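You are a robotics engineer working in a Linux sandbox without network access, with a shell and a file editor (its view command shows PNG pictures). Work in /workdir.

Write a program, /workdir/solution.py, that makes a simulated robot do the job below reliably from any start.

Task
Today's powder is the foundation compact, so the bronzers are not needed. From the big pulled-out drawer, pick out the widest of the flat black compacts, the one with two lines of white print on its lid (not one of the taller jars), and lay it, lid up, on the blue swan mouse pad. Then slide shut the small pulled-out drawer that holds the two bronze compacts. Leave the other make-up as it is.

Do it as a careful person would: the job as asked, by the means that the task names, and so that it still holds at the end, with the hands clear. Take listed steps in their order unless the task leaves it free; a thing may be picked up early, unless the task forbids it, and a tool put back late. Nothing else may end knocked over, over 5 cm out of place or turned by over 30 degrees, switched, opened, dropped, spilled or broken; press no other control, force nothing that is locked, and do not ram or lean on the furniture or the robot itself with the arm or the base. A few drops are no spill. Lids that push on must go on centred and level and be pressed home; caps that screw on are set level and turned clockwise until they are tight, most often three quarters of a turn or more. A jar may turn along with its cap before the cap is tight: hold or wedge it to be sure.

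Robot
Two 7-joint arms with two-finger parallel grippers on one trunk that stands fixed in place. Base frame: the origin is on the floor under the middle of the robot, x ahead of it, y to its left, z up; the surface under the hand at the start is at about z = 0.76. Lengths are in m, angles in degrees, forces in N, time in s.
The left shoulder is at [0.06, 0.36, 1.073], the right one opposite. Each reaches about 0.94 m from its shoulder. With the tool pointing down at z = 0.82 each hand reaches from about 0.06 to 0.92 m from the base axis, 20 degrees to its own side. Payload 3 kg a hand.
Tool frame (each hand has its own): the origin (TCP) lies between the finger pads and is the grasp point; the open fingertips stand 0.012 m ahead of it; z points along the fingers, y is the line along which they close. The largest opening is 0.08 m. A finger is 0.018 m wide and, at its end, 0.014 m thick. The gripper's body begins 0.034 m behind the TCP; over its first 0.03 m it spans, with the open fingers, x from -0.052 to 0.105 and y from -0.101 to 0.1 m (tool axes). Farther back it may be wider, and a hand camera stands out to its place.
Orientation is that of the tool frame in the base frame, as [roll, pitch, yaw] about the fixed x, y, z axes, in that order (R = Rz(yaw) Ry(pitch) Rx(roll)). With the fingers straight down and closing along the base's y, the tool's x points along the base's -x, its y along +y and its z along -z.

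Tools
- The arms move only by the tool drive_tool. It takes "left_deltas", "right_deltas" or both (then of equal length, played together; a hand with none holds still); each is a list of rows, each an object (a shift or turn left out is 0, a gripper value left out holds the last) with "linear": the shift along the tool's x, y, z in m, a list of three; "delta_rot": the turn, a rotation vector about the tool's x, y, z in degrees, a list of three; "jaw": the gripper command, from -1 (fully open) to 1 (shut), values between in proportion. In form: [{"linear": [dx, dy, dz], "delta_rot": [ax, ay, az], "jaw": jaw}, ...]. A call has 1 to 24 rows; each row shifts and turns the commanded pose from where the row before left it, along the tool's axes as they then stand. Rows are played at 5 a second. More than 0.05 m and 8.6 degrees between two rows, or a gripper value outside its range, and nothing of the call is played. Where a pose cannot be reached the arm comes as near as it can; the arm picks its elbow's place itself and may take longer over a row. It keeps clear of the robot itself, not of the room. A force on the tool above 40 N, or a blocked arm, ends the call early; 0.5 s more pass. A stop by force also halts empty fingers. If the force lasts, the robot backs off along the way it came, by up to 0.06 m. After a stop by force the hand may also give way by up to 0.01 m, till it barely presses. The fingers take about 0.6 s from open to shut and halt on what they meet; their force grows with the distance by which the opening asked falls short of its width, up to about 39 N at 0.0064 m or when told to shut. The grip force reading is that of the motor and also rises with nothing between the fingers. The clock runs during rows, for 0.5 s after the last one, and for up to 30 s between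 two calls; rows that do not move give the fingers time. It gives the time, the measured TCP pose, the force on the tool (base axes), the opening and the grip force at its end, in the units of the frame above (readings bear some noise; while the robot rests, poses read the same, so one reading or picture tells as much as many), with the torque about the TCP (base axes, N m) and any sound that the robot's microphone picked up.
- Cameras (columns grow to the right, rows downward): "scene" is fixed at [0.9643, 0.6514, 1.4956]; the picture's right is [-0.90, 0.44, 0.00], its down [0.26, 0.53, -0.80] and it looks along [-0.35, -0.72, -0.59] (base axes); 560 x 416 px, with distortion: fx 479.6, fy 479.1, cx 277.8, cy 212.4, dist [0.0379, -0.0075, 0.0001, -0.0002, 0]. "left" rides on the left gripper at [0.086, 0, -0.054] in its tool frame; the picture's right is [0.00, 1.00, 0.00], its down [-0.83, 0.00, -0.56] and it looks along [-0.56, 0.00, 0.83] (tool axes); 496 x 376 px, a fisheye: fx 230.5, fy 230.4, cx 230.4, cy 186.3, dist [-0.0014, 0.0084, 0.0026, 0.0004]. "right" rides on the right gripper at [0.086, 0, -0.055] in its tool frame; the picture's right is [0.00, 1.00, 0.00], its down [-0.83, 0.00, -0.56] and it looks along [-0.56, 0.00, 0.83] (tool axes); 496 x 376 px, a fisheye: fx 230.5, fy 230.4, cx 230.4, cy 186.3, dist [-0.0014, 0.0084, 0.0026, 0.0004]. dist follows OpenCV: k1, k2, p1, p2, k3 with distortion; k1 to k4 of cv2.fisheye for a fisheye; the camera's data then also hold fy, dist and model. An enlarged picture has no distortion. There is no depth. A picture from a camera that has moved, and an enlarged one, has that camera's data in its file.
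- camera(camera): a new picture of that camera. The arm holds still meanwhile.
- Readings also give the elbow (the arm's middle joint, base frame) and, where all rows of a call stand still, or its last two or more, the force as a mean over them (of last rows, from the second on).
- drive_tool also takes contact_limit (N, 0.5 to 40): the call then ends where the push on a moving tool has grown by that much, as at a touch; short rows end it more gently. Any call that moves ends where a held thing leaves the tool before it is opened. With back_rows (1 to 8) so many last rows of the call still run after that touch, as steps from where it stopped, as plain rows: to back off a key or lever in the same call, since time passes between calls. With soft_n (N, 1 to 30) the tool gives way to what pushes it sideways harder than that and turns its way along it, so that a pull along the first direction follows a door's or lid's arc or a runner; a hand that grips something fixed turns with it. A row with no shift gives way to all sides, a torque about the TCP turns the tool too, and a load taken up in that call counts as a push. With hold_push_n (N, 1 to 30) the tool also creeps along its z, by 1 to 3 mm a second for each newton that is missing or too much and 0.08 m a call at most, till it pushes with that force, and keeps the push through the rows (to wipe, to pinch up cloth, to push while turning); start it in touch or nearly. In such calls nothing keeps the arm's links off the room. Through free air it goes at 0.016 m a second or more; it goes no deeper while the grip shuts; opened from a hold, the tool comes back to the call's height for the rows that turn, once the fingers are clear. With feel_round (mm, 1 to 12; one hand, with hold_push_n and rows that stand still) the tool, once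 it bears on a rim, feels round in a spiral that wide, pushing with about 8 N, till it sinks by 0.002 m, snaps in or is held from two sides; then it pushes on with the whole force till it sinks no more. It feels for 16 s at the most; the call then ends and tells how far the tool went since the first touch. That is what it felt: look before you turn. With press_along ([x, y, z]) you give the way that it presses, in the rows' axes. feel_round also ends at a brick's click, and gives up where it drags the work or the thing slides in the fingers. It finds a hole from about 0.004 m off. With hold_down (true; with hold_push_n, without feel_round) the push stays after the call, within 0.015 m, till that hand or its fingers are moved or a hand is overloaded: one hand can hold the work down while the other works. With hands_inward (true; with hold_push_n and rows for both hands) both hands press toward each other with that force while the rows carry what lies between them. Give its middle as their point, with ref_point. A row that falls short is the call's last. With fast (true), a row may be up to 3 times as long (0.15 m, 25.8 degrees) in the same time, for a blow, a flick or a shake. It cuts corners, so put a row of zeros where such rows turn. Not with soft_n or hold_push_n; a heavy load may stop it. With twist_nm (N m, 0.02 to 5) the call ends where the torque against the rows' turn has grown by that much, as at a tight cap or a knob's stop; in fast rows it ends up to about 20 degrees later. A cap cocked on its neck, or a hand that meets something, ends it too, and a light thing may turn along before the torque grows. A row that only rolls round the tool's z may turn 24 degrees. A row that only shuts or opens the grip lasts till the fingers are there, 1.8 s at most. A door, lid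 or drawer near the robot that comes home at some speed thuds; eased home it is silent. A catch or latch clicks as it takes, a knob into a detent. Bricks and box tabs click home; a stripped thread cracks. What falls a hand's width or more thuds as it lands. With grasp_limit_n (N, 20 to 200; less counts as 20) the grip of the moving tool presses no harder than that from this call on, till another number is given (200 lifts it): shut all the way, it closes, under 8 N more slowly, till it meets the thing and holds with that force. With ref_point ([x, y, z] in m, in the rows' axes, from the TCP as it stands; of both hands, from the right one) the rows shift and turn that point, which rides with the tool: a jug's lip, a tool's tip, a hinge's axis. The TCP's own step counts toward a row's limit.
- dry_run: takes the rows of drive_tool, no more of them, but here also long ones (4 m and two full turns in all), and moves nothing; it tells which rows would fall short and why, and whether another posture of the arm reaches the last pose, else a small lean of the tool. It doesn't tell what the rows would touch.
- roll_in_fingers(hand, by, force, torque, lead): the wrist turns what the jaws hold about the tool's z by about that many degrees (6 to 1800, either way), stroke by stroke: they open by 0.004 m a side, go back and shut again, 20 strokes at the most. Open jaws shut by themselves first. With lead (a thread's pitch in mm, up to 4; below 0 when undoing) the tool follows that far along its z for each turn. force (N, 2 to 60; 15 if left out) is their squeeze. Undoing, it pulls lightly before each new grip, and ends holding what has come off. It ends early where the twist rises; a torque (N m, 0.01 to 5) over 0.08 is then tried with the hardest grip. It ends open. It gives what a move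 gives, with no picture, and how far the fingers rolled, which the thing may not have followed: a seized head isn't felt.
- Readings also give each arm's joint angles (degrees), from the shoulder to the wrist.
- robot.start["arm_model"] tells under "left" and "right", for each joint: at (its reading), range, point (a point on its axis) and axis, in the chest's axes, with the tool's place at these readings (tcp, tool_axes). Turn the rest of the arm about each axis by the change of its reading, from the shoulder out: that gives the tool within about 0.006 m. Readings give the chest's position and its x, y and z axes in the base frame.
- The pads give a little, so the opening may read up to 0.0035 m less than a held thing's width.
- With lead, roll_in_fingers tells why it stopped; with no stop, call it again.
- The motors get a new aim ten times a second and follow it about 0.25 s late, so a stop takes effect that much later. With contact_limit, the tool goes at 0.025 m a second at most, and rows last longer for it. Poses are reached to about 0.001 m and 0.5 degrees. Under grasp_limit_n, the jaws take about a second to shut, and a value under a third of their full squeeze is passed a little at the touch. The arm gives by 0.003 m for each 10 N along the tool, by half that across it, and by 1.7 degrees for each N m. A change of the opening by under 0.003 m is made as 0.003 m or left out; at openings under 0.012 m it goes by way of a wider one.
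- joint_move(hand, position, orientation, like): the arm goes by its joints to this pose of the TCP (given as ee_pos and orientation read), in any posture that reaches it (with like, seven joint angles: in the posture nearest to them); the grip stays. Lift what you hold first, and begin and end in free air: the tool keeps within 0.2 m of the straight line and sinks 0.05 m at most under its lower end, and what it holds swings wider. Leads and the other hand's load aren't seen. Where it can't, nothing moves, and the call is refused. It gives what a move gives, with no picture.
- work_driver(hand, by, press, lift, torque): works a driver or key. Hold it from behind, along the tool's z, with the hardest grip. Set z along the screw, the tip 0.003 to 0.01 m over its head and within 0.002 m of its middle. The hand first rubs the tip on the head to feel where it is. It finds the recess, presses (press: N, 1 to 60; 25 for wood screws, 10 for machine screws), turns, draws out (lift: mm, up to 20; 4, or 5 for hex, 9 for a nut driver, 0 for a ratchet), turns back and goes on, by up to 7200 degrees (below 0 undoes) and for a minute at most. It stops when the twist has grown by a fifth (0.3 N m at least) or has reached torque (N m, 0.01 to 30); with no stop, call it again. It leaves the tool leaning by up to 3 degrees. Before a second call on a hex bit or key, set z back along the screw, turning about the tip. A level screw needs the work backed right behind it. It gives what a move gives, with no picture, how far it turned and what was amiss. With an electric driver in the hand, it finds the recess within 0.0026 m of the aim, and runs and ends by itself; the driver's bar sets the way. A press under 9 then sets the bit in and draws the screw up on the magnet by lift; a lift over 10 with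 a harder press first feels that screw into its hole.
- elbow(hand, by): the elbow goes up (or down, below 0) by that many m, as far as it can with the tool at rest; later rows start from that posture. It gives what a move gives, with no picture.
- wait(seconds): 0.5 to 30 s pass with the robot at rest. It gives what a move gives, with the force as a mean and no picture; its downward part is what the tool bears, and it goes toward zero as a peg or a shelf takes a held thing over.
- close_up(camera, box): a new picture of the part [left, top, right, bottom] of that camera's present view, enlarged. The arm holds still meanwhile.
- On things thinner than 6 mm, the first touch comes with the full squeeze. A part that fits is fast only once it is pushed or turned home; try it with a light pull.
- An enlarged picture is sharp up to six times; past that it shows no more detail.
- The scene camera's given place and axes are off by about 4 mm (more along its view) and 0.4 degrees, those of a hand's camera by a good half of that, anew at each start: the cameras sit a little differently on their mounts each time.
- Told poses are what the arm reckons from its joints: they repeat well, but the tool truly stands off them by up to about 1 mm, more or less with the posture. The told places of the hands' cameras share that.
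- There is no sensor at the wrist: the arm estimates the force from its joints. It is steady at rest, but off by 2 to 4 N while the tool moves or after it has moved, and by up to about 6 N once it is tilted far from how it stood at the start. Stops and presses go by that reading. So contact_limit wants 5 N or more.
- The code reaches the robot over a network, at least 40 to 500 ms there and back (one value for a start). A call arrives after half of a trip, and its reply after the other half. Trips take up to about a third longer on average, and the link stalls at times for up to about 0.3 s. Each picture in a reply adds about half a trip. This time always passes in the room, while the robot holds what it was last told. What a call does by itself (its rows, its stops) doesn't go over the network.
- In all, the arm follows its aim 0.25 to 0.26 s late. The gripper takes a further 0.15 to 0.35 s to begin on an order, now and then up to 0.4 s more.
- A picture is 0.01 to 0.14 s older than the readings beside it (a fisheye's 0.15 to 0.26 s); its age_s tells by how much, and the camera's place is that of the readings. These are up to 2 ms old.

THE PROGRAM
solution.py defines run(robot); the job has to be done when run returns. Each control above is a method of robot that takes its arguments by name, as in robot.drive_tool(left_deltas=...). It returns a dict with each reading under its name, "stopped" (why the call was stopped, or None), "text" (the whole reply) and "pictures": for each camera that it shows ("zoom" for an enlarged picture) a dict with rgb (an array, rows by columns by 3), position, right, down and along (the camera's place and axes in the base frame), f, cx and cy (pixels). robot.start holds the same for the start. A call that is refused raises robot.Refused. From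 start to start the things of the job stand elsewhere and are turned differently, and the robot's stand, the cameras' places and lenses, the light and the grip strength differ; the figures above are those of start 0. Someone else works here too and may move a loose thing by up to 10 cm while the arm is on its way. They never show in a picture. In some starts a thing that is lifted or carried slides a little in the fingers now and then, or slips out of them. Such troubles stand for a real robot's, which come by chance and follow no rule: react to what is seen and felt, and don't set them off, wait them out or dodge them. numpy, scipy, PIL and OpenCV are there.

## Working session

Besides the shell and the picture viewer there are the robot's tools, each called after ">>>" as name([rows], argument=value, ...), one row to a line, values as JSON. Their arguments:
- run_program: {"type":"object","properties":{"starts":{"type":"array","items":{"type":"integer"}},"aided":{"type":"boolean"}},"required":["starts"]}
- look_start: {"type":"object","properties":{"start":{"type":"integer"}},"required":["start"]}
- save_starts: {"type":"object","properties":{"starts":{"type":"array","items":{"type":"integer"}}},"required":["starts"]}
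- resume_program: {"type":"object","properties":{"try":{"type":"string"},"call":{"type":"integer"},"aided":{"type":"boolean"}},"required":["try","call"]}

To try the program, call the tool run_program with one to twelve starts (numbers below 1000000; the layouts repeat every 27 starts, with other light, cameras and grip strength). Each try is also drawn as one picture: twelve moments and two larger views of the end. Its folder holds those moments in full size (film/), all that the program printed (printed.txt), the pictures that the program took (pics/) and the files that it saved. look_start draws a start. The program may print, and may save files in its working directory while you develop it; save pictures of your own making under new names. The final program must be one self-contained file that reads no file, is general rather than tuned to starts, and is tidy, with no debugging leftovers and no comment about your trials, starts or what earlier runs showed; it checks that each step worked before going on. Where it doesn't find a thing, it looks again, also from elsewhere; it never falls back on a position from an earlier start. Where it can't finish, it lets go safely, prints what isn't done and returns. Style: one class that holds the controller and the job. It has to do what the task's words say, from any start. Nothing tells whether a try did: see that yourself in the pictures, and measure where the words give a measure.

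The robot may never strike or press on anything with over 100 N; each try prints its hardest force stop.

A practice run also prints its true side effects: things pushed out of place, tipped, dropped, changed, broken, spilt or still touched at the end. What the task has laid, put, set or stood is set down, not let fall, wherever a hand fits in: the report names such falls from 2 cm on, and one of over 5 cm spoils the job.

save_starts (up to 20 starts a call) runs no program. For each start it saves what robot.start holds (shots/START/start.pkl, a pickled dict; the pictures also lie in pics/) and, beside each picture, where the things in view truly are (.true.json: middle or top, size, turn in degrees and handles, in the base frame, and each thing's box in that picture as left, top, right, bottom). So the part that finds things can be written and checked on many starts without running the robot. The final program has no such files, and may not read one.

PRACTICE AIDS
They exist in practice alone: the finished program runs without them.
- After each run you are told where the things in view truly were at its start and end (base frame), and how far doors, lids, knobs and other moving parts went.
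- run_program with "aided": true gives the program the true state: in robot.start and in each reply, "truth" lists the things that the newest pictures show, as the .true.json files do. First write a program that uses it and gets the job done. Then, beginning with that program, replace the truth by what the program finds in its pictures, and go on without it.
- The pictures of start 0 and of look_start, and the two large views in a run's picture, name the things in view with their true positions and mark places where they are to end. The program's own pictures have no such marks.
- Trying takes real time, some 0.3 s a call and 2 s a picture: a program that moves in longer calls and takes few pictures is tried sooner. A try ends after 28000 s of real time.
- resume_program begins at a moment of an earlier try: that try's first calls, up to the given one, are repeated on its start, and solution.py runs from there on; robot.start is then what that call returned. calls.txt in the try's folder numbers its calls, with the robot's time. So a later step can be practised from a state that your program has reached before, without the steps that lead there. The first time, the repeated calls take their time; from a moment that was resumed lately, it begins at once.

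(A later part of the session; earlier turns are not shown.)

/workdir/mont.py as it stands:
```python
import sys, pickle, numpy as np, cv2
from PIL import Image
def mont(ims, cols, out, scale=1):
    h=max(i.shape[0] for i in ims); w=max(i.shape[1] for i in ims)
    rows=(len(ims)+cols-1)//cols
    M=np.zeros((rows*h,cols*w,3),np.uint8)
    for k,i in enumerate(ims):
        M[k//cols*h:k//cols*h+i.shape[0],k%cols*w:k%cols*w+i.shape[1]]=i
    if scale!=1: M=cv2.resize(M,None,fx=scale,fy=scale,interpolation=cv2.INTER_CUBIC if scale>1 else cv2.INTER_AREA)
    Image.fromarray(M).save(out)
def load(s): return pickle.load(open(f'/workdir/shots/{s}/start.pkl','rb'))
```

View /workdir/v/a.png

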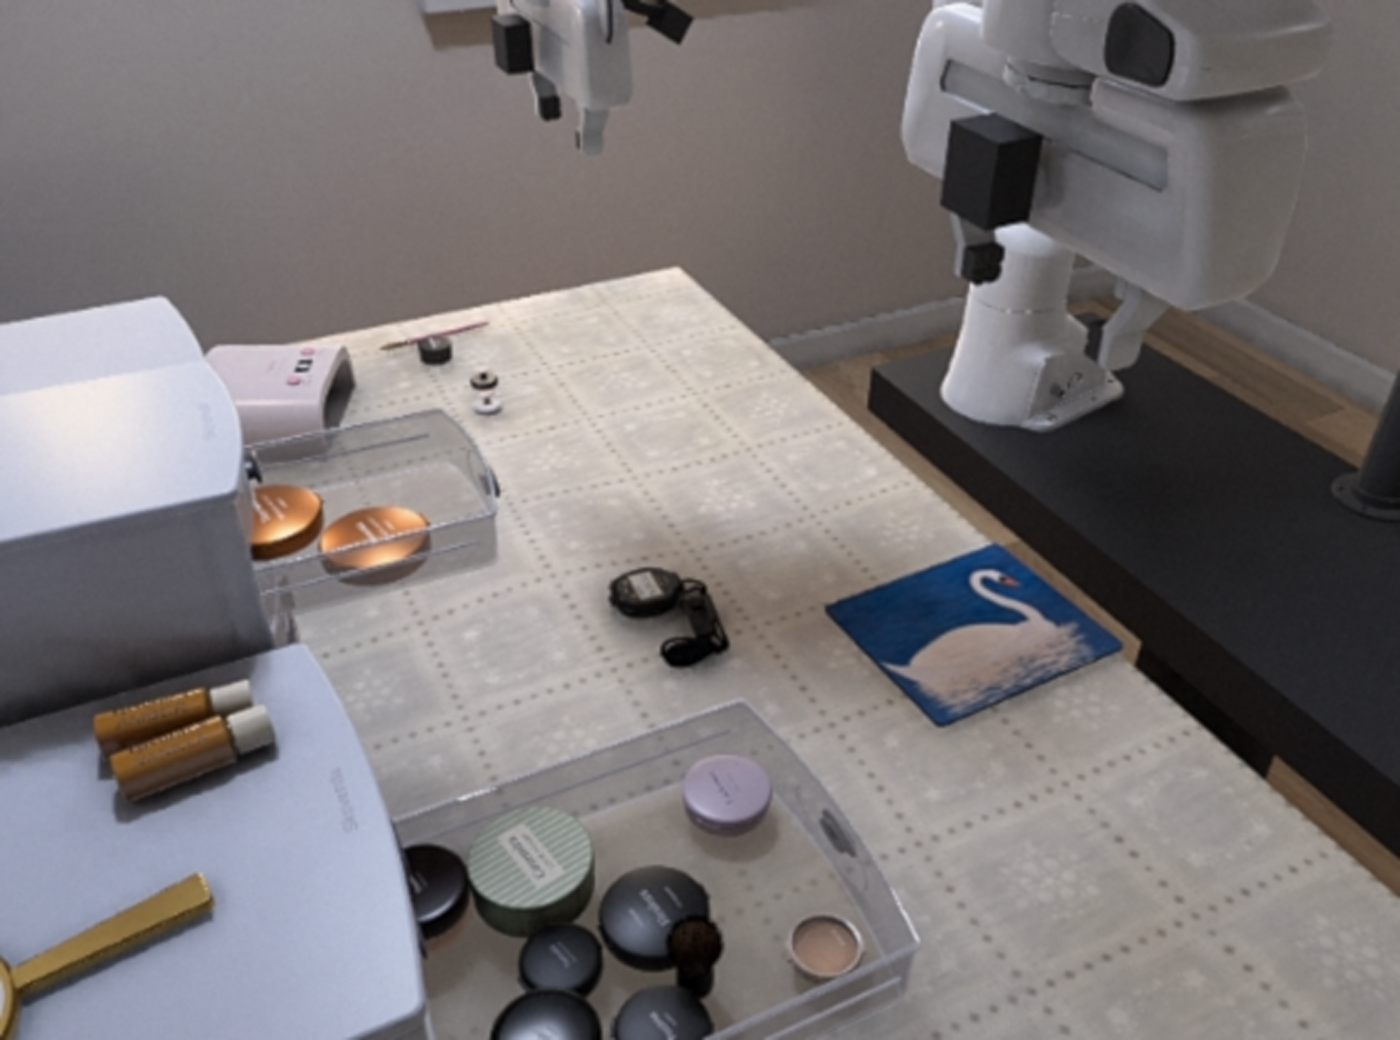

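View /workdir/v/b.png

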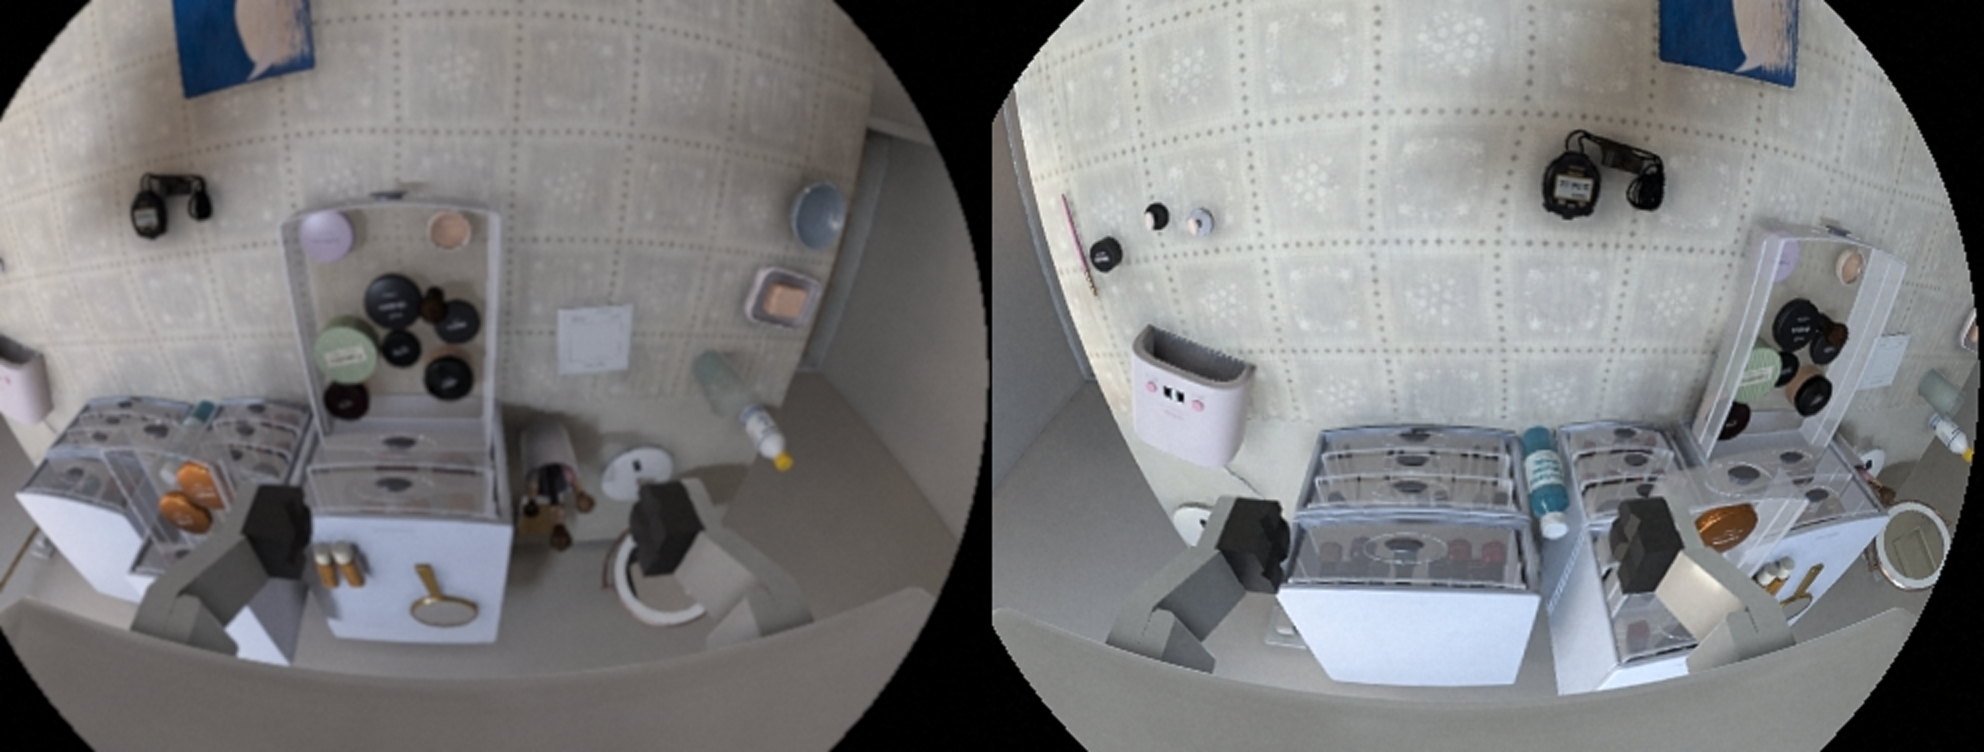

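View /workdir/v/c.png

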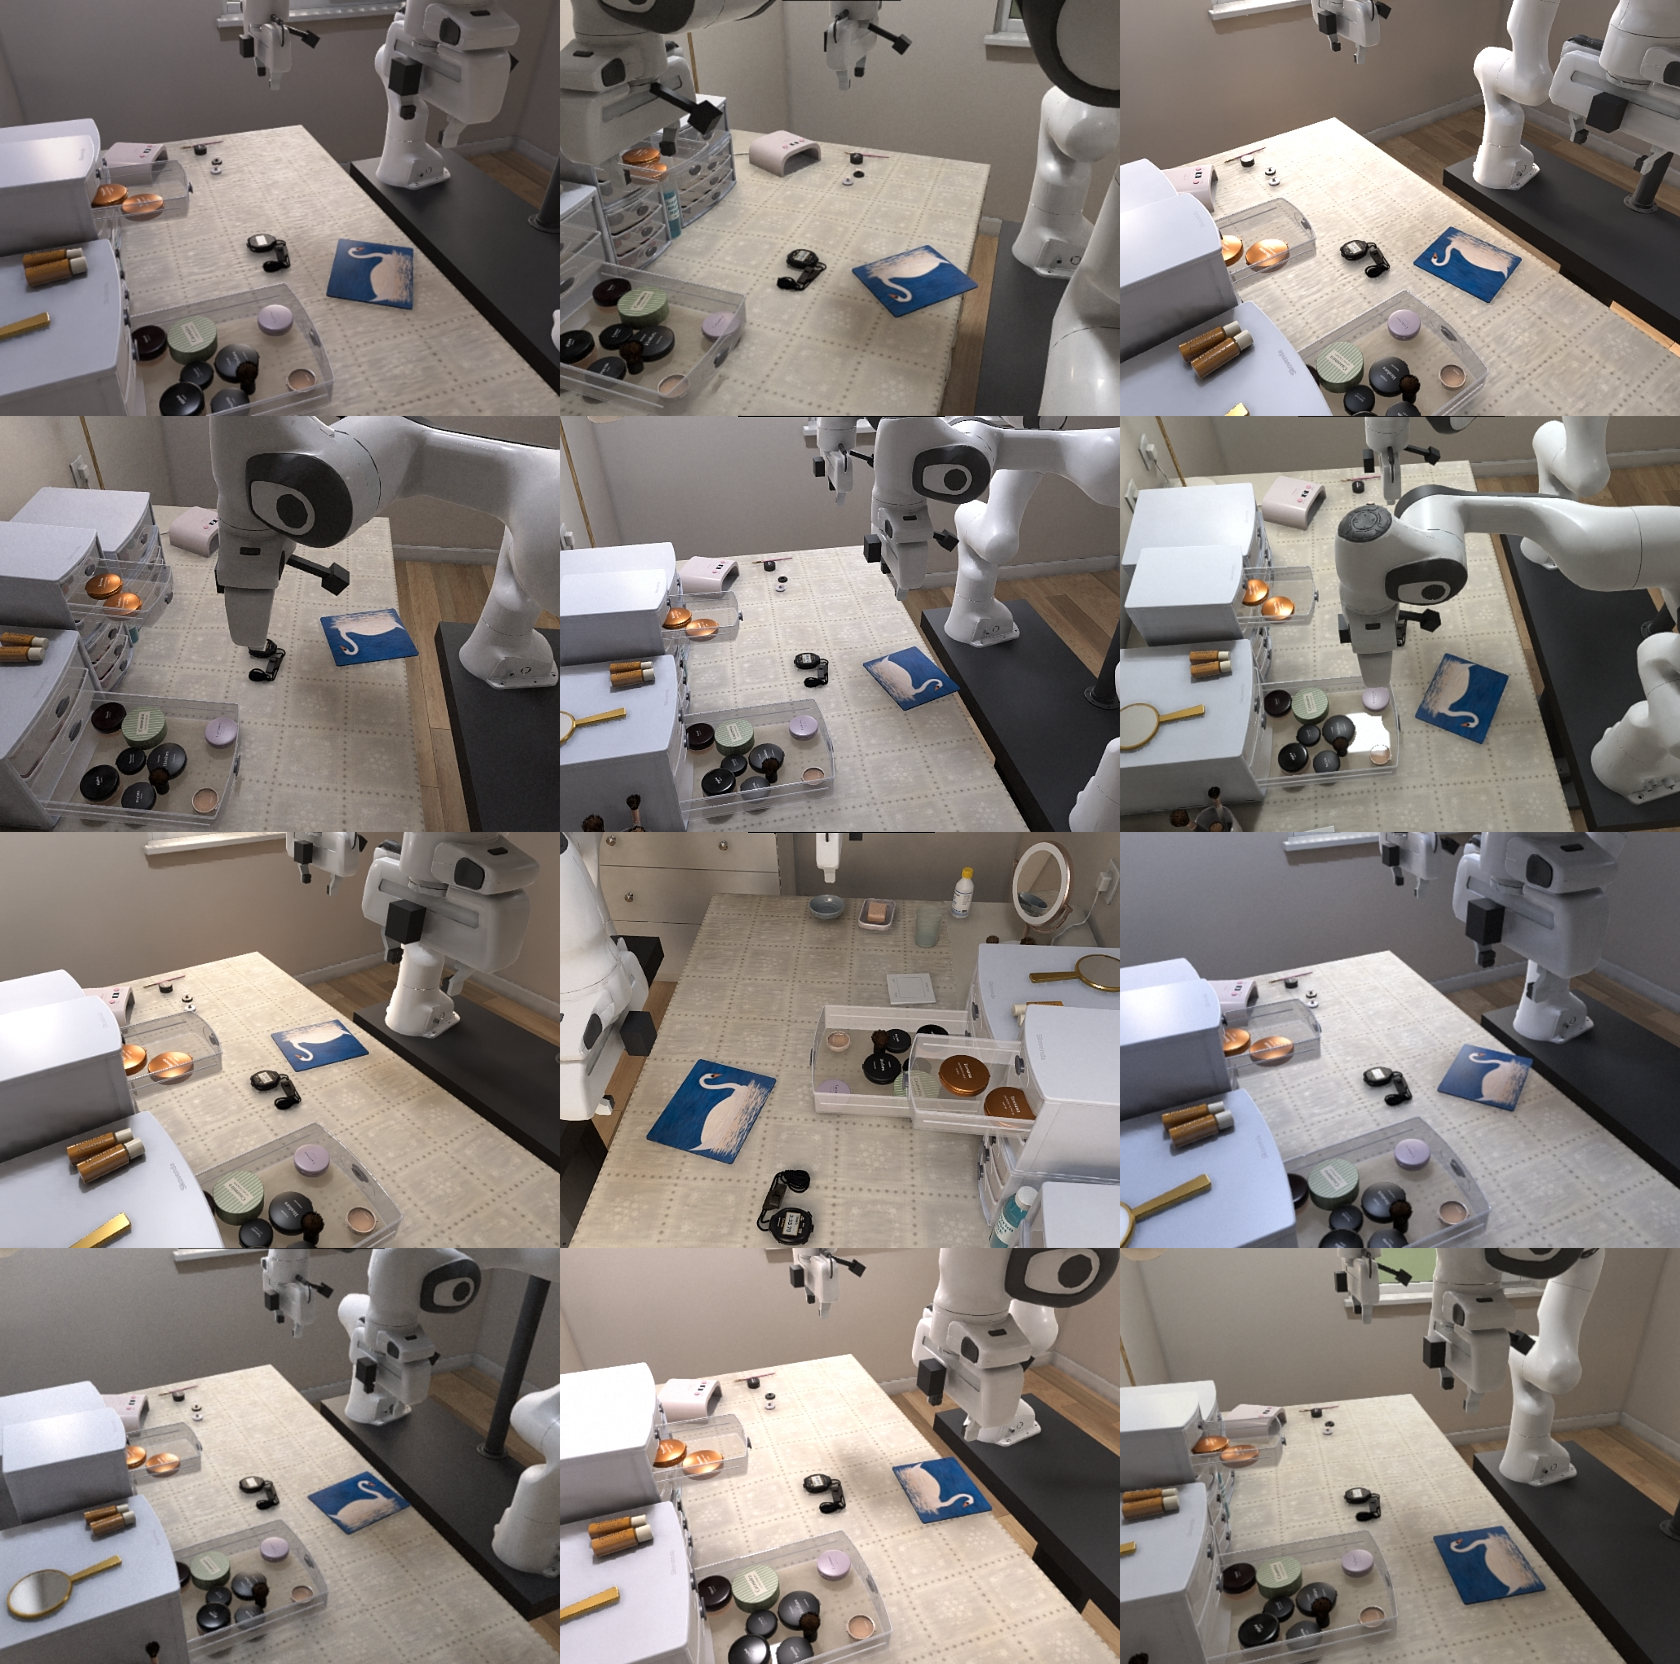

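>>> save_starts(starts=[14,15,16,17,18,19,20,21,22,23,24,25,26,27,28,29,30,31,32,33])

```text
shots/14: start.pkl, pics/000_scene.true.json, pics/000_right.true.json, pics/000_left.true.json
shots/15: start.pkl, pics/000_scene.true.json, pics/000_right.true.json, pics/000_left.true.json
shots/16: start.pkl, pics/000_scene.true.json, pics/000_right.true.json, pics/000_left.true.json
shots/17: start.pkl, pics/000_scene.true.json, pics/000_right.true.json, pics/000_left.true.json
shots/18: start.pkl, pics/000_scene.true.json, pics/000_right.true.json, pics/000_left.true.json
shots/19: start.pkl, pics/000_scene.true.json, pics/000_right.true.json, pics/000_left.true.json
shots/20: start.pkl, pics/000_scene.true.json, pics/000_right.true.json, pics/000_left.true.json
shots/21: start.pkl, pics/000_scene.true.json, pics/000_right.true.json, pics/000_left.true.json
shots/22: start.pkl, pics/000_scene.true.json, pics/000_right.true.json, pics/000_left.true.json
shots/23: start.pkl, pics/000_scene.true.json, pics/000_right.true.json, pics/000_left.true.json
shots/24: start.pkl, pics/000_scene.true.json, pics/000_right.true.json, pics/000_left.true.json
shots/25: start.pkl, pics/000_scene.true.json, pics/000_right.true.json, pics/000_left.true.json
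shots/26: start.pkl, pics/000_scene.true.json, pics/000_right.true.json, pics/000_left.true.json
shots/27: start.pkl, pics/000_scene.true.json, pics/000_right.true.json, pics/000_left.true.json
shots/28: start.pkl, pics/000_scene.true.json, pics/000_right.true.json, pics/000_left.true.json
shots/29: start.pkl, pics/000_scene.true.json, pics/000_right.true.json, pics/000_left.true.json
shots/30: start.pkl, pics/000_scene.true.json, pics/000_right.true.json, pics/000_left.true.json
shots/31: start.pkl, pics/000_scene.true.json, pics/000_right.true.json, pics/000_left.true.json
shots/32: start.pkl, pics/000_scene.true.json, pics/000_right.true.json, pics/000_left.true.json
shots/33: start.pkl, pics/000_scene.true.json, pics/000_right.true.json, pics/000_left.true.json
```

>>> look_start(start=4)

```text
time: 0.0
left_ee_pos: [0.5655, 0.0363, 1.2035]
left_orientation: [-179.9, 0.0, 179.9]
left_wrist_force: [0.0, 0.0, 0.0]
left_moment: [0.0, 0.0, 0.0]
left_opening: 0.08
left_grip_force: 0.1
left_joint angles: [28.2, 7.1, 4.8, 90.1, -0.5, 82.8, 32.9]
left_elbow: [0.1632, 0.2972, 1.376]
right_ee_pos: [0.5523, -0.4128, 1.2279]
right_orientation: [-180.0, 0.0, 180.0]
right_wrist_force: [0.0, 0.0, 0.0]
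right_moment: [0.0, 0.0, 0.0]
right_opening: 0.08
right_grip_force: 0.1
right_joint angles: [-4.7, -11.8, -1.3, 108.8, -0.3, 83.0, -5.9]
right_elbow: [0.076, -0.3631, 1.399]
chest position: [0.0002, 0.0001, 1.0731]
chest axes: [[1.0, 0.0, 0.0], [0.0, 1.0, 0.0], [0.0, 0.0, 1.0]]
pictures: runs/003_start4/pics/000_scene.png, runs/003_start4/pics/000_right.png, runs/003_start4/pics/000_left.png
```

```bash
cd /workdir; python -c "
from mont import *
import json
ALL={}
for s in range(34):
    d=load(s)
    T={}
    for c in ('scene','left','right'):
        for t in json.load(open(f'shots/{s}/pics/000_{c}.true.json'))['things']: T[t['name']]=t
    c=np.array(T['large black compact']['centre'])
    p=T['swan mouse pad']; dr=T['upper narrow unit middle drawer']
    print(s,c,T['large black compact']['yaw'],p.get('top',p.get('centre')),p['yaw'],np.round(np.array(dr['handles'][0])-c,3),dr['axis'],dr['now'],d['left_ee_pos'],d['right_ee_pos'],d['pictures']['left']['f'],d['pictures']['left']['rgb'].shape, d['pictures']['scene']['rgb'].shape)
    for n,t in T.items():
        if 'centre' in t: ALL.setdefault(n,[]).append((np.round(np.array(t['centre'])-[c[0],c[1],0],3).tolist(),t.get('size'),t.get('foot_top_z'),t.get('yaw')))
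for n,v in ALL.items(): print(n,len(v),v[0], np.ptp([x[0] for x in v],axis=0).round(3))
mont([load(s)['pictures']['left']['rgb'] for s in range(1,13)],4,'v/c.png',1)
"
```

```text
0 [0.768 0.175 0.778] -88.0 [0.372, 0.002, 0.764] -178.0 [ 0.02  -0.226  0.237] [-1.0, 0.04, 0.0] 0.15 [0.6018, 0.2619, 1.2528] [0.6275, -0.2907, 1.1789] 230.5 (376, 496, 3) (416, 560, 3)
1 [0.718 0.225 0.778] -88.0 [0.366, 0.052, 0.764] -122.0 [ 0.02  -0.226  0.237] [-1.0, 0.04, 0.0] 0.15 [0.4637, 0.2952, 1.2224] [0.5404, -0.1571, 1.1577] 230.5 (376, 496, 3) (416, 560, 3)
2 [0.718 0.225 0.778] -88.0 [0.326, -0.14, 0.764] 46.0 [ 0.02  -0.226  0.237] [-1.0, 0.04, 0.0] 0.15 [0.6019, 0.288, 1.179] [0.4855, -0.1859, 1.17] 230.5 (376, 496, 3) (416, 560, 3)
3 [0.768 0.025 0.778] -88.0 [0.42, -0.12, 0.764] -75.0 [ 0.02  -0.226  0.237] [-1.0, 0.04, 0.0] 0.15 [0.5014, 0.1657, 1.2438] [0.5455, -0.4178, 1.2241] 230.5 (376, 496, 3) (416, 560, 3)
4 [0.768 0.025 0.778] -88.0 [0.361, -0.395, 0.764] 15.0 [ 0.02  -0.226  0.237] [-1.0, 0.04, 0.0] 0.15 [0.5655, 0.0363, 1.2035] [0.5523, -0.4128, 1.2279] 230.5 (376, 496, 3) (416, 560, 3)
5 [0.718 0.075 0.778] -88.0 [0.311, -0.157, 0.764] 106.0 [ 0.02  -0.226  0.237] [-1.0, 0.04, 0.0] 0.15 [0.4701, 0.1193, 1.237] [0.4848, -0.3155, 1.2306] 230.5 (376, 496, 3) (416, 560, 3)
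6 [0.718 0.225 0.778] -88.0 [0.404, 0.151, 0.764] 59.0 [ 0.02  -0.226  0.237] [-1.0, 0.04, 0.0] 0.15 [0.6242, 0.3059, 1.2257] [0.5587, -0.1421, 1.205] 230.5 (376, 496, 3) (416, 560, 3)
7 [0.718 0.025 0.778] -88.0 [0.372, -0.384, 0.762] -9.0 [ 0.02  -0.226  0.237] [-1.0, 0.04, 0.0] 0.15 [0.5809, 0.0792, 1.2311] [0.4158, -0.3645, 1.196] 230.5 (376, 496, 3) (416, 560, 3)
8 [0.768 0.025 0.778] -88.0 [0.443, -0.082, 0.764] 75.0 [ 0.02  -0.226  0.237] [-1.0, 0.04, 0.0] 0.15 [0.6566, 0.1833, 1.149] [0.4454, -0.3203, 1.147] 230.5 (376, 496, 3) (416, 560, 3)
9 [0.718 0.025 0.778] -88.0 [0.337, -0.218, 0.764] -141.0 [ 0.02  -0.226  0.237] [-1.0, 0.04, 0.0] 0.15 [0.6131, 0.1455, 1.2433] [0.4698, -0.3729, 1.186] 230.5 (376, 496, 3) (416, 560, 3)
10 [0.718 0.225 0.778] -88.0 [0.34, 0.055, 0.764] -173.0 [ 0.02  -0.226  0.237] [-1.0, 0.04, 0.0] 0.15 [0.4532, 0.2591, 1.204] [0.4731, -0.1059, 1.2144] 230.5 (376, 496, 3) (416, 560, 3)
11 [0.768 0.075 0.778] -88.0 [0.341, -0.156, 0.764] 84.0 [ 0.02  -0.226  0.237] [-1.0, 0.04, 0.0] 0.15 [0.5323, 0.1064, 1.1791] [0.5718, -0.3906, 1.1706] 230.5 (376, 496, 3) (416, 560, 3)
12 [0.718 0.025 0.778] -88.0 [0.349, -0.006, 0.764] -93.0 [ 0.02  -0.226  0.237] [-1.0, 0.04, 0.0] 0.15 [0.4784, 0.0796, 1.2036] [0.543, -0.3192, 1.2385] 230.5 (376, 496, 3) (416, 560, 3)
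13 [0.818 0.025 0.778] -88.0 [0.408, -0.077, 0.764] -176.0 [ 0.02  -0.226  0.237] [-1.0, 0.04, 0.0] 0.15 [0.5535, 0.1179, 1.2038] [0.4769, -0.2958, 1.1919] 230.5 (376, 496, 3) (416, 560, 3)
14 [0.768 0.075 0.778] -88.0 [0.433, -0.29, 0.764] 99.0 [ 0.02  -0.226  0.237] [-1.0, 0.04, 0.0] 0.15 [0.5421, 0.1307, 1.1599] [0.4889, -0.359, 1.2224] 230.5 (376, 496, 3) (416, 560, 3)
15 [0.718 0.075 0.778] -88.0 [0.333, -0.266, 0.764] 173.0 [ 0.02  -0.226  0.237] [-1.0, 0.04, 0.0] 0.15 [0.6375, 0.1115, 1.1692] [0.574, -0.3327, 1.2208] 230.5 (376, 496, 3) (416, 560, 3)
16 [0.718 0.225 0.778] -88.0 [0.348, 0.123, 0.764] 159.0 [ 0.02  -0.226  0.237] [-1.0, 0.04, 0.0] 0.15 [0.5514, 0.2839, 1.2228] [0.5538, -0.2042, 1.2067] 230.5 (376, 496, 3) (416, 560, 3)
17 [0.768 0.075 0.778] -88.0 [0.422, 0.033, 0.764] 15.0 [ 0.02  -0.226  0.237] [-1.0, 0.04, 0.0] 0.15 [0.5311, 0.2408, 1.2377] [0.5791, -0.2891, 1.1655] 230.5 (376, 496, 3) (416, 560, 3)
18 [0.718 0.025 0.778] -88.0 [0.314, 0.015, 0.764] -118.0 [ 0.02  -0.226  0.237] [-1.0, 0.04, 0.0] 0.15 [0.5645, 0.2101, 1.2287] [0.4556, -0.3302, 1.1802] 230.5 (376, 496, 3) (416, 560, 3)
19 [0.818 0.025 0.778] -88.0 [0.555, 0.005, 0.762] -79.0 [ 0.02  -0.226  0.237] [-1.0, 0.04, 0.0] 0.15 [0.5948, 0.1562, 1.177] [0.5882, -0.3634, 1.1842] 230.5 (376, 496, 3) (416, 560, 3)
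20 [0.718 0.125 0.778] -88.0 [0.432, 0.089, 0.764] 21.0 [ 0.02  -0.226  0.237] [-1.0, 0.04, 0.0] 0.15 [0.6018, 0.2789, 1.2416] [0.5861, -0.2466, 1.2169] 230.5 (376, 496, 3) (416, 560, 3)
21 [0.768 0.025 0.778] -88.0 [0.376, -0.003, 0.764] 177.0 [ 0.02  -0.226  0.237] [-1.0, 0.04, 0.0] 0.15 [0.4936, 0.1544, 1.2217] [0.4606, -0.2287, 1.1923] 230.5 (376, 496, 3) (416, 560, 3)
22 [0.718 0.225 0.778] -88.0 [0.396, 0.163, 0.764] -130.0 [ 0.02  -0.226  0.237] [-1.0, 0.04, 0.0] 0.15 [0.4889, 0.2635, 1.1477] [0.6674, -0.1845, 1.1787] 230.5 (376, 496, 3) (416, 560, 3)
23 [0.718 0.225 0.778] -88.0 [0.46, 0.221, 0.764] -151.0 [ 0.02  -0.226  0.237] [-1.0, 0.04, 0.0] 0.15 [0.5724, 0.394, 1.2392] [0.538, -0.1409, 1.1616] 230.5 (376, 496, 3) (416, 560, 3)
24 [0.718 0.225 0.778] -88.0 [0.337, 0.049, 0.764] 9.0 [ 0.02  -0.226  0.237] [-1.0, 0.04, 0.0] 0.15 [0.5232, 0.3548, 1.2172] [0.6031, -0.195, 1.1777] 230.5 (376, 496, 3) (416, 560, 3)
25 [0.768 0.025 0.778] -88.0 [0.407, -0.238, 0.764] 1.0 [ 0.02  -0.226  0.237] [-1.0, 0.04, 0.0] 0.15 [0.4206, 0.5747, 1.158] [0.5876, -0.3655, 1.1996] 230.5 (376, 496, 3) (416, 560, 3)
26 [0.718 0.025 0.778] -88.0 [0.367, -0.012, 0.764] 121.0 [ 0.02  -0.226  0.237] [-1.0, 0.04, 0.0] 0.15 [0.5537, 0.1737, 1.1587] [0.5762, -0.3052, 1.2434] 230.5 (376, 496, 3) (416, 560, 3)
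27 [0.768 0.175 0.778] -88.0 [0.372, 0.002, 0.764] -178.0 [ 0.02  -0.226  0.237] [-1.0, 0.04, 0.0] 0.15 [0.6612, 0.2218, 1.2104] [0.5469, -0.1949, 1.2147] 230.5 (376, 496, 3) (416, 560, 3)
28 [0.718 0.225 0.778] -88.0 [0.366, 0.052, 0.762] -122.0 [ 0.02  -0.226  0.237] [-1.0, 0.04, 0.0] 0.15 [0.4616, 0.2887, 1.1803] [0.5032, -0.1157, 1.1482] 230.5 (376, 496, 3) (416, 560, 3)
29 [0.718 0.225 0.778] -88.0 [0.326, -0.14, 0.764] 46.0 [ 0.02  -0.226  0.237] [-1.0, 0.04, 0.0] 0.15 [0.5947, 0.3167, 1.2307] [0.4787, -0.19, 1.2381] 230.5 (376, 496, 3) (416, 560, 3)
30 [0.768 0.025 0.778] -88.0 [0.42, -0.12, 0.764] -75.0 [ 0.02  -0.226  0.237] [-1.0, 0.04, 0.0] 0.15 [0.4722, 0.1112, 1.2194] [0.4813, -0.3039, 1.2418] 230.5 (376, 496, 3) (416, 560, 3)
31 [0.768 0.025 0.778] -88.0 [0.361, -0.395, 0.764] 15.0 [ 0.02  -0.226  0.237] [-1.0, 0.04, 0.0] 0.15 [0.3322, 0.0478, 1.182] [0.4741, -0.3941, 1.2531] 230.5 (376, 496, 3) (416, 560, 3)
32 [0.718 0.075 0.778] -88.0 [0.311, -0.157, 0.764] 106.0 [ 0.02  -0.226  0.237] [-1.0, 0.04, 0.0] 0.15 [0.5988, 0.107, 1.1603] [0.4867, -0.2785, 1.1838] 230.5 (376, 496, 3) (416, 560, 3)
33 [0.718 0.225 0.778] -88.0 [0.404, 0.151, 0.764] 59.0 [ 0.02  -0.226  0.237] [-1.0, 0.04, 0.0] 0.15 [0.4839, 0.2547, 1.1521] [0.6209, -0.202, 1.1563] 230.5 (376, 496, 3) (416, 560, 3)
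large black compact 34 ([0.0, 0.0, 0.778], [0.077, 0.077, 0.011], [0.772, 0.784], -88.0) [0. 0. 0.]
upper narrow unit middle drawer 34 ([0.134, -0.231, 1.008], None, None, None) [0. 0. 0.]
sunny bronzer compact lid 28 ([0.11, -0.202, 1.011], None, None, None) [0. 0. 0.]
sunny bronzer compact 26 ([0.11, -0.202, 1.001], [0.073, 0.073, 0.011], [0.996, 1.007], -78.0) [0. 0. 0.]
amber bronzer compact lid 15 ([0.17, -0.261, 1.011], None, None, None) [0.    0.001 0.   ]
nail polish cap 8 ([0.213, -0.566, 0.961], [0.02, 0.018, 0.058], [0.931, 0.99], -65.0) [0.006 0.148 0.   ]
amber bronzer compact 14 ([0.17, -0.261, 1.001], [0.073, 0.073, 0.011], [0.996, 1.007], -78.0) [0.    0.001 0.   ]
lipstick 15 ([0.229, -0.272, 1.058], [0.021, 0.021, 0.066], [1.048, 1.069], -75.0) [0.007 0.089 0.   ]
nail polish bottle 4 ([0.222, -0.518, 0.944], [0.029, 0.029, 0.043], [0.923, 0.966], -101.0) [0.003 0.1   0.   ]
stopwatch 14 ([-0.146, -0.342, 0.769], [0.06, 0.07, 0.018], [0.76, 0.778], -94.0) [0. 0. 0.]
stopwatch lanyard 13 ([-0.185, -0.264, 0.763], None, None, None) [0.013 0.071 0.001]
whistle 11 ([-0.179, -0.29, 0.769], [0.052, 0.028, 0.018], [0.76, 0.778], -100.0) [0.    0.001 0.   ]
knotted lanyard hank 6 ([-0.15, -0.257, 0.767], [0.041, 0.054, 0.015], [0.76, 0.775], -98.0) [0. 0. 0.]
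perfume roller cap 10 ([0.219, -0.082, 1.009], [0.022, 0.022, 0.02], [0.998, 1.02], 87.0) [0.006 0.025 0.   ]
kabuki brush 14 ([-0.005, 0.052, 0.801], [0.04, 0.038, 0.057], [0.772, 0.83], -90.0) [0.001 0.    0.   ]
little peach compact lid 15 ([-0.094, 0.072, 0.783], None, None, None) [0. 0. 0.]
little peach compact 11 ([-0.093, 0.072, 0.776], [0.051, 0.051, 0.007], [0.772, 0.78], -110.0) [0. 0. 0.]
large black compact lid 7 ([0.0, 0.0, 0.788], None, None, None) [0. 0. 0.]
lilac compact lid 8 ([-0.094, -0.076, 0.788], None, None, None) [0. 0. 0.]
grey compact lid 4 ([0.031, 0.08, 0.786], None, None, None) [0. 0. 0.]
lilac compact 4 ([-0.094, -0.076, 0.778], [0.069, 0.069, 0.011], [0.772, 0.784], -50.0) [0. 0. 0.]
perfume roller 4 ([0.247, -0.054, 1.009], [0.023, 0.023, 0.07], [0.997, 1.021], 96.0) [0.006 0.03  0.   ]
foundation bottle 2 ([0.246, 0.083, 0.935], [0.034, 0.034, 0.085], [0.918, 0.953], -92.0) [0. 0. 0.]
swan mouse pad 3 ([-0.346, -0.409, 0.762], [0.21, 0.177, 0.004], [0.76, 0.764], -9.0) [0.089 0.389 0.   ]
grey compact 2 ([0.03, 0.08, 0.777], [0.062, 0.062, 0.01], [0.772, 0.782], 60.0) [0. 0. 0.]
black powder jar lid 1 ([0.103, 0.069, 0.807], [0.069, 0.069, 0.017], [0.798, 0.815], -62.0) [0. 0. 0.]
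large unit bottom drawer 2 ([0.036, 0.005, 0.789], None, None, None) [0. 0. 0.]
lipstick cap 4 ([0.253, -0.22, 1.058], [0.021, 0.021, 0.046], [1.048, 1.069], -101.0) [0.008 0.048 0.   ]
brush rinse bottle cap 3 ([0.2, -0.347, 0.913], [0.031, 0.03, 0.017], [0.904, 0.921], -90.0) [0. 0. 0.]
little powder bowl 1 ([-0.158, 0.585, 0.776], [0.1, 0.098, 0.031], [0.76, 0.791], -90.0) [0. 0. 0.]
```

View /workdir/v/c.png

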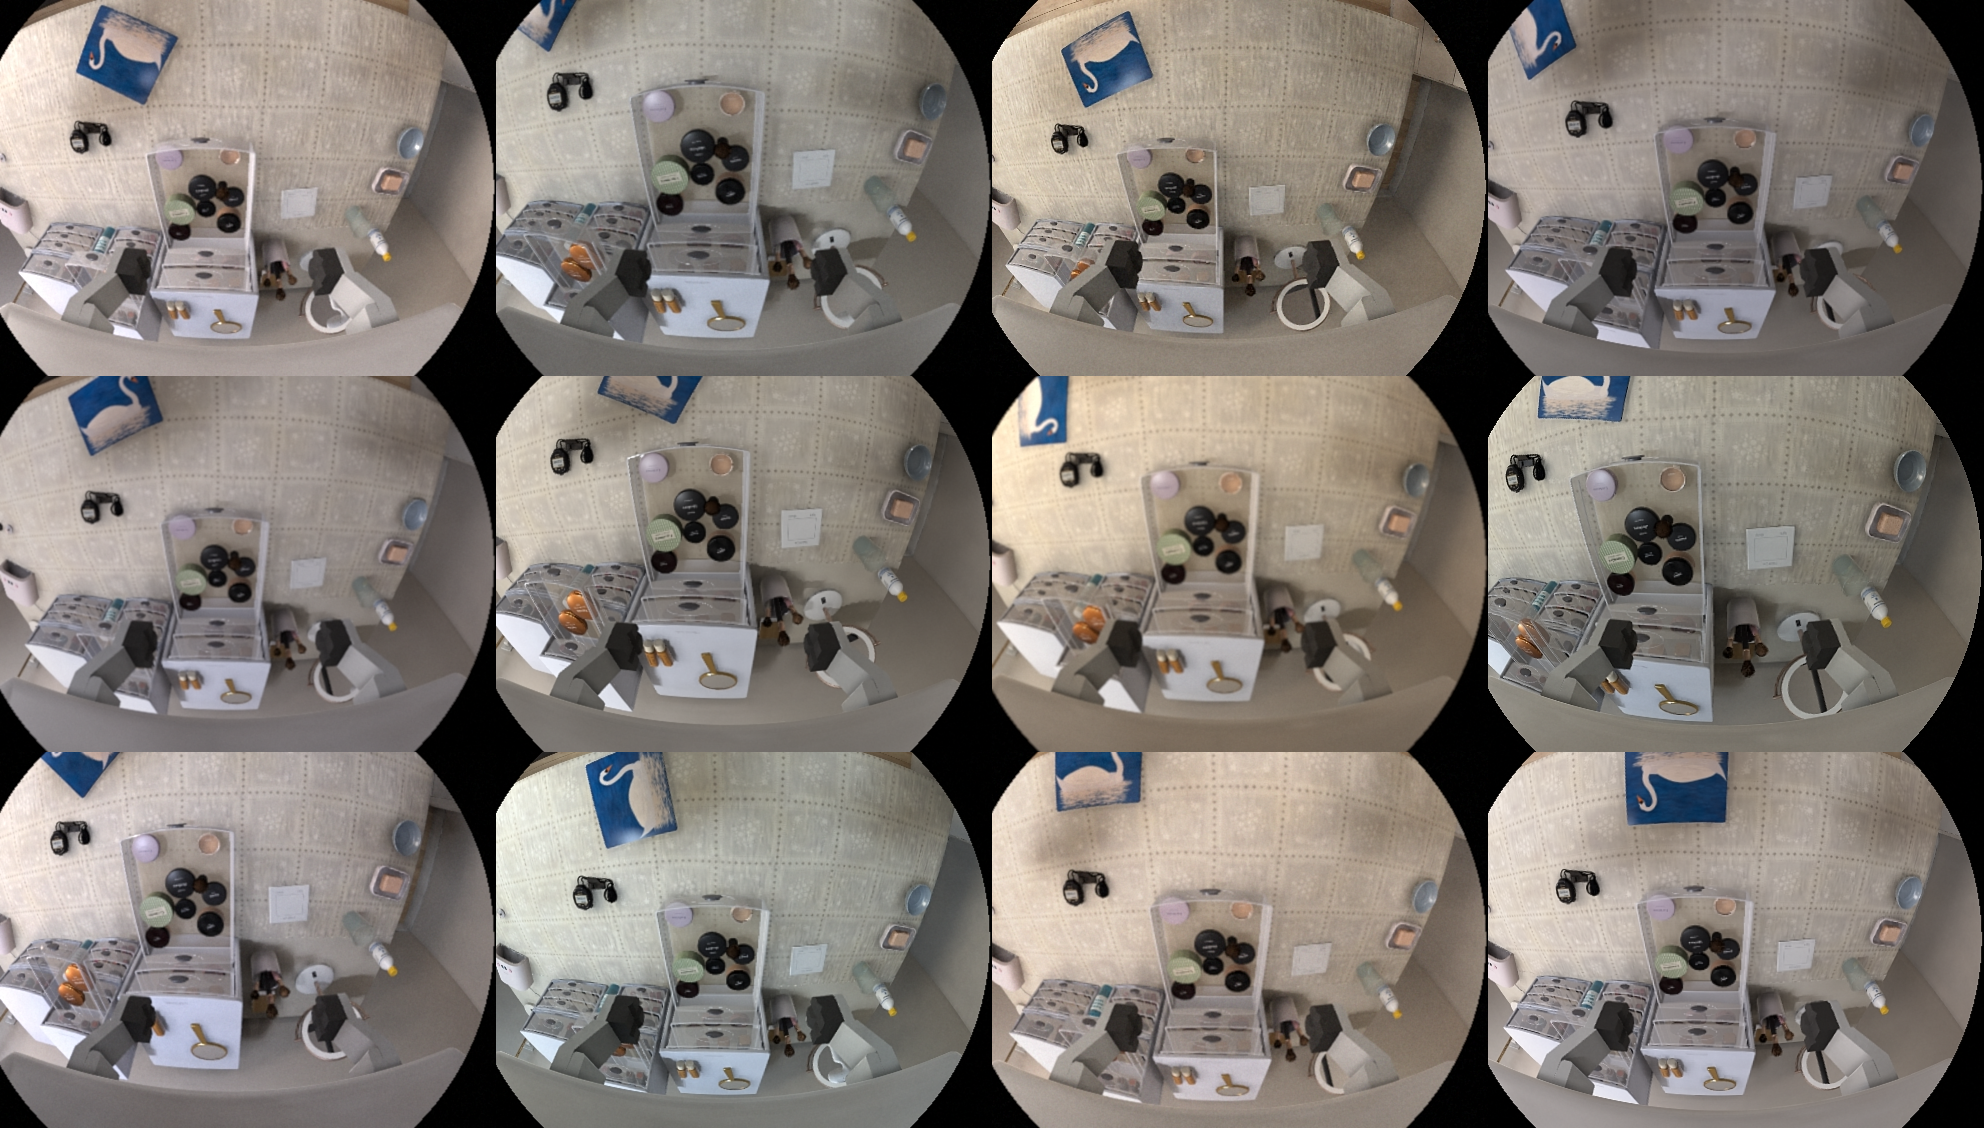

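```bash
cd /workdir; cat > lib.py <<'E'
import numpy as np, pickle, cv2
from scipy.spatial.transform import Rotation as Rot
def rpy(o): return Rot.from_euler('xyz',o,degrees=True).as_matrix()
def Rz(a): return Rot.from_euler('z',a,degrees=True).as_matrix()
def Ry(a): return Rot.from_euler('y',a,degrees=True).as_matrix()
def Rx(a): return Rot.from_euler('x',a,degrees=True).as_matrix()
DOWN=np.diag([-1.,1,-1])
def project(pic,P):
    P=np.asarray(P,float); d=P-np.asarray(pic['position'])
    x=d@np.asarray(pic['right']); y=d@np.asarray(pic['down']); z=d@np.asarray(pic['along'])
    m=pic.get('model'); k=pic.get('dist')
    if m=='fisheye':
        r=np.hypot(x,y)+1e-12; t=np.arctan2(r,z); t2=t*t
        s=t*(1+t2*(k[0]+t2*(k[1]+t2*(k[2]+t2*k[3]))))/r
        u,v=x*s,y*s
    else:
        z=np.maximum(z,1e-6); u,v=x/z,y/z
        if k is not None:
            r2=u*u+v*v; s=1+r2*(k[0]+r2*(k[1]+r2*k[4]))
            u,v=u*s+2*k[2]*u*v+k[3]*(r2+2*u*u), v*s+k[2]*(r2+2*v*v)+2*k[3]*u*v
    return np.stack([pic['cx']+pic['f']*u,pic['cy']+pic.get('fy',pic['f'])*v],-1)
def ray(pic,uv):
    uv=np.asarray(uv,float)
    u=(uv[...,0]-pic['cx'])/pic['f']; v=(uv[...,1]-pic['cy'])/pic.get('fy',pic['f'])
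    m=pic.get('model'); k=pic.get('dist')
    if m=='fisheye':
        rd=np.hypot(u,v)+1e-12; t=rd.copy()
        for _ in range(8):
            t2=t*t; t=rd/(1+t2*(k[0]+t2*(k[1]+t2*(k[2]+t2*k[3]))))
        c=np.stack([np.sin(t)*u/rd,np.sin(t)*v/rd,np.cos(t)],-1)
    else:
        x,y=u,v
        if k is not None:
            for _ in range(8):
                r2=x*x+y*y; s=1+r2*(k[0]+r2*(k[1]+r2*k[4])); x,y=u/s,v/s
        c=np.stack([x,y,np.ones_like(x)],-1)
    d=c@np.array([pic['right'],pic['down'],pic['along']])
    return d/np.linalg.norm(d,axis=-1,keepdims=True)
def onplane(pic,uv,z):
    d=ray(pic,uv); p=np.asarray(pic['position'])
    return p+d*((z-p[2])/d[...,2])[...,None]
def tri(obs):
    A=np.zeros((3,3)); b=np.zeros(3)
    for pic,uv in obs:
        d=ray(pic,uv); M=np.eye(3)-np.outer(d,d); A+=M; b+=M@np.asarray(pic['position'])
    return np.linalg.solve(A,b)
def ortho(pic,c,z,half,res):
    # rows: +x down ; cols: +y right (like the hand camera)
    hx,hy=(half,half) if np.isscalar(half) else half
    xs=c[0]+np.arange(-hx,hx+1e-9,res); ys=c[1]+np.arange(-hy,hy+1e-9,res)
    X,Y=np.meshgrid(xs,ys,indexing='ij')
    uv=project(pic,np.stack([X,Y,np.full_like(X,z)],-1)).astype(np.float32)
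    return cv2.remap(pic['rgb'],uv[...,0],uv[...,1],cv2.INTER_CUBIC)
class Ctl:
    def __init__(s,robot):
        s.r=robot; s.s=robot.start; s.log=[]
    def pose(s,h): return np.array(s.s[h+'_ee_pos']),rpy(s.s[h+'_orientation'])
    def rows(s,h,p,R=None,step=0.04,turn=8.0):
        p0,R0=s.pose(h); R=R0 if R is None else R; p=np.asarray(p,float)
        rv=Rot.from_matrix(R0.T@R).as_rotvec(degrees=True)
        n=int(max(1,np.ceil(np.linalg.norm(p-p0)/step),np.ceil(np.linalg.norm(rv)/turn)))
        out=[]; Rc=R0; dR=Rot.from_rotvec(rv/n,degrees=True).as_matrix()
        for i in range(n):
            out.append({'linear':(Rc.T@(p-p0)/n).tolist(),'delta_rot':(rv/n).tolist()}); Rc=Rc@dR
        return out
    def go(s,h,p,R=None,step=0.04,turn=8.0,jaw=None,**kw):
        rows=s.rows(h,p,R,step,turn)
        if jaw is not None:
            for r in rows: r['jaw']=jaw
        while rows:
            s.s=s.r.drive_tool(**{h+'_deltas':rows[:24]},**kw); rows=rows[24:]
            if s.s['stopped']: print('STOP',s.s['stopped']); break
        print('go',h,np.round(p,4),'->',s.s[h+'_ee_pos'],s.s[h+'_orientation'],s.s[h+'_wrist_force'],s.s[h+'_joint angles'],s.s['time'],list(s.s['pictures']))
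        return s.s
    def cam(s,c,tag=''):
        r=s.r.camera(camera=c); p=r['pictures'][c]; s.log.append((tag,c,p,{k:v for k,v in s.s.items() if k!='pictures'})); return p
    def zoom(s,c,pic,P,half,tag=''):
        uv=project(pic,P); H,W=pic['rgb'].shape[:2]
        hw,hh=(half,half*H/W) if np.isscalar(half) else half
        box=[int(max(0,uv[0]-hw)),int(max(0,uv[1]-hh)),int(min(W,uv[0]+hw)),int(min(H,uv[1]+hh))]
        r=s.r.close_up(camera=c,box=box); p=r['pictures']['zoom']
        print('zoom',box,p['rgb'].shape,{k:v for k,v in p.items() if k!='rgb'})
        s.log.append((tag,'zoom',p,{k:v for k,v in s.s.items() if k!='pictures'})); return p
    def save(s,n='log.pkl'): pickle.dump(s.log,open(n,'wb'))
E
cat > job.py <<'E'
def run(robot):
    c=Ctl(robot)
    C=np.array([0.768,0.175,0.79])
    # camera straight above
    R=Ry(34)@DOWN
    off=np.array([0.086,0,-0.054])
    for k,(cp,R) in enumerate([((0.768,0.175,1.10),Ry(25)@DOWN),((0.62,0.175,1.02),DOWN),((0.60,0.30,1.0),Rz(-35)@DOWN),((0.60,0.08,1.0),Rz(30)@DOWN)]):
        r=c.go('left',np.array(cp)-R@off,R)
        if k==0: print(r['text'], r.keys())
        p=c.cam('left','v%d'%k)
        c.zoom('left',p,C+[0.02,0,0],130,'z%d'%k)
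        c.zoom('left',p,C,60,'zz%d'%k)
    c.go('left',[0.55,0.35,1.2],DOWN)
    H=np.array([0.788,-0.051,1.015])
    for k,(cp,R) in enumerate([((0.70,-0.05,1.30),DOWN),((0.55,-0.05,1.15),Ry(-20)@DOWN)]):
        c.go('right',np.array(cp)-R@off,R)
        p=c.cam('right','d%d'%k)
        c.zoom('right',p,H+[0.07,0,0],110,'dz%d'%k)
    p=c.cam('scene','s')
    c.zoom('scene',p,c.pose('right')[0],90,'hand')
    c.save()
E
cat lib.py job.py > solution.py
```

```text
(no output)
```

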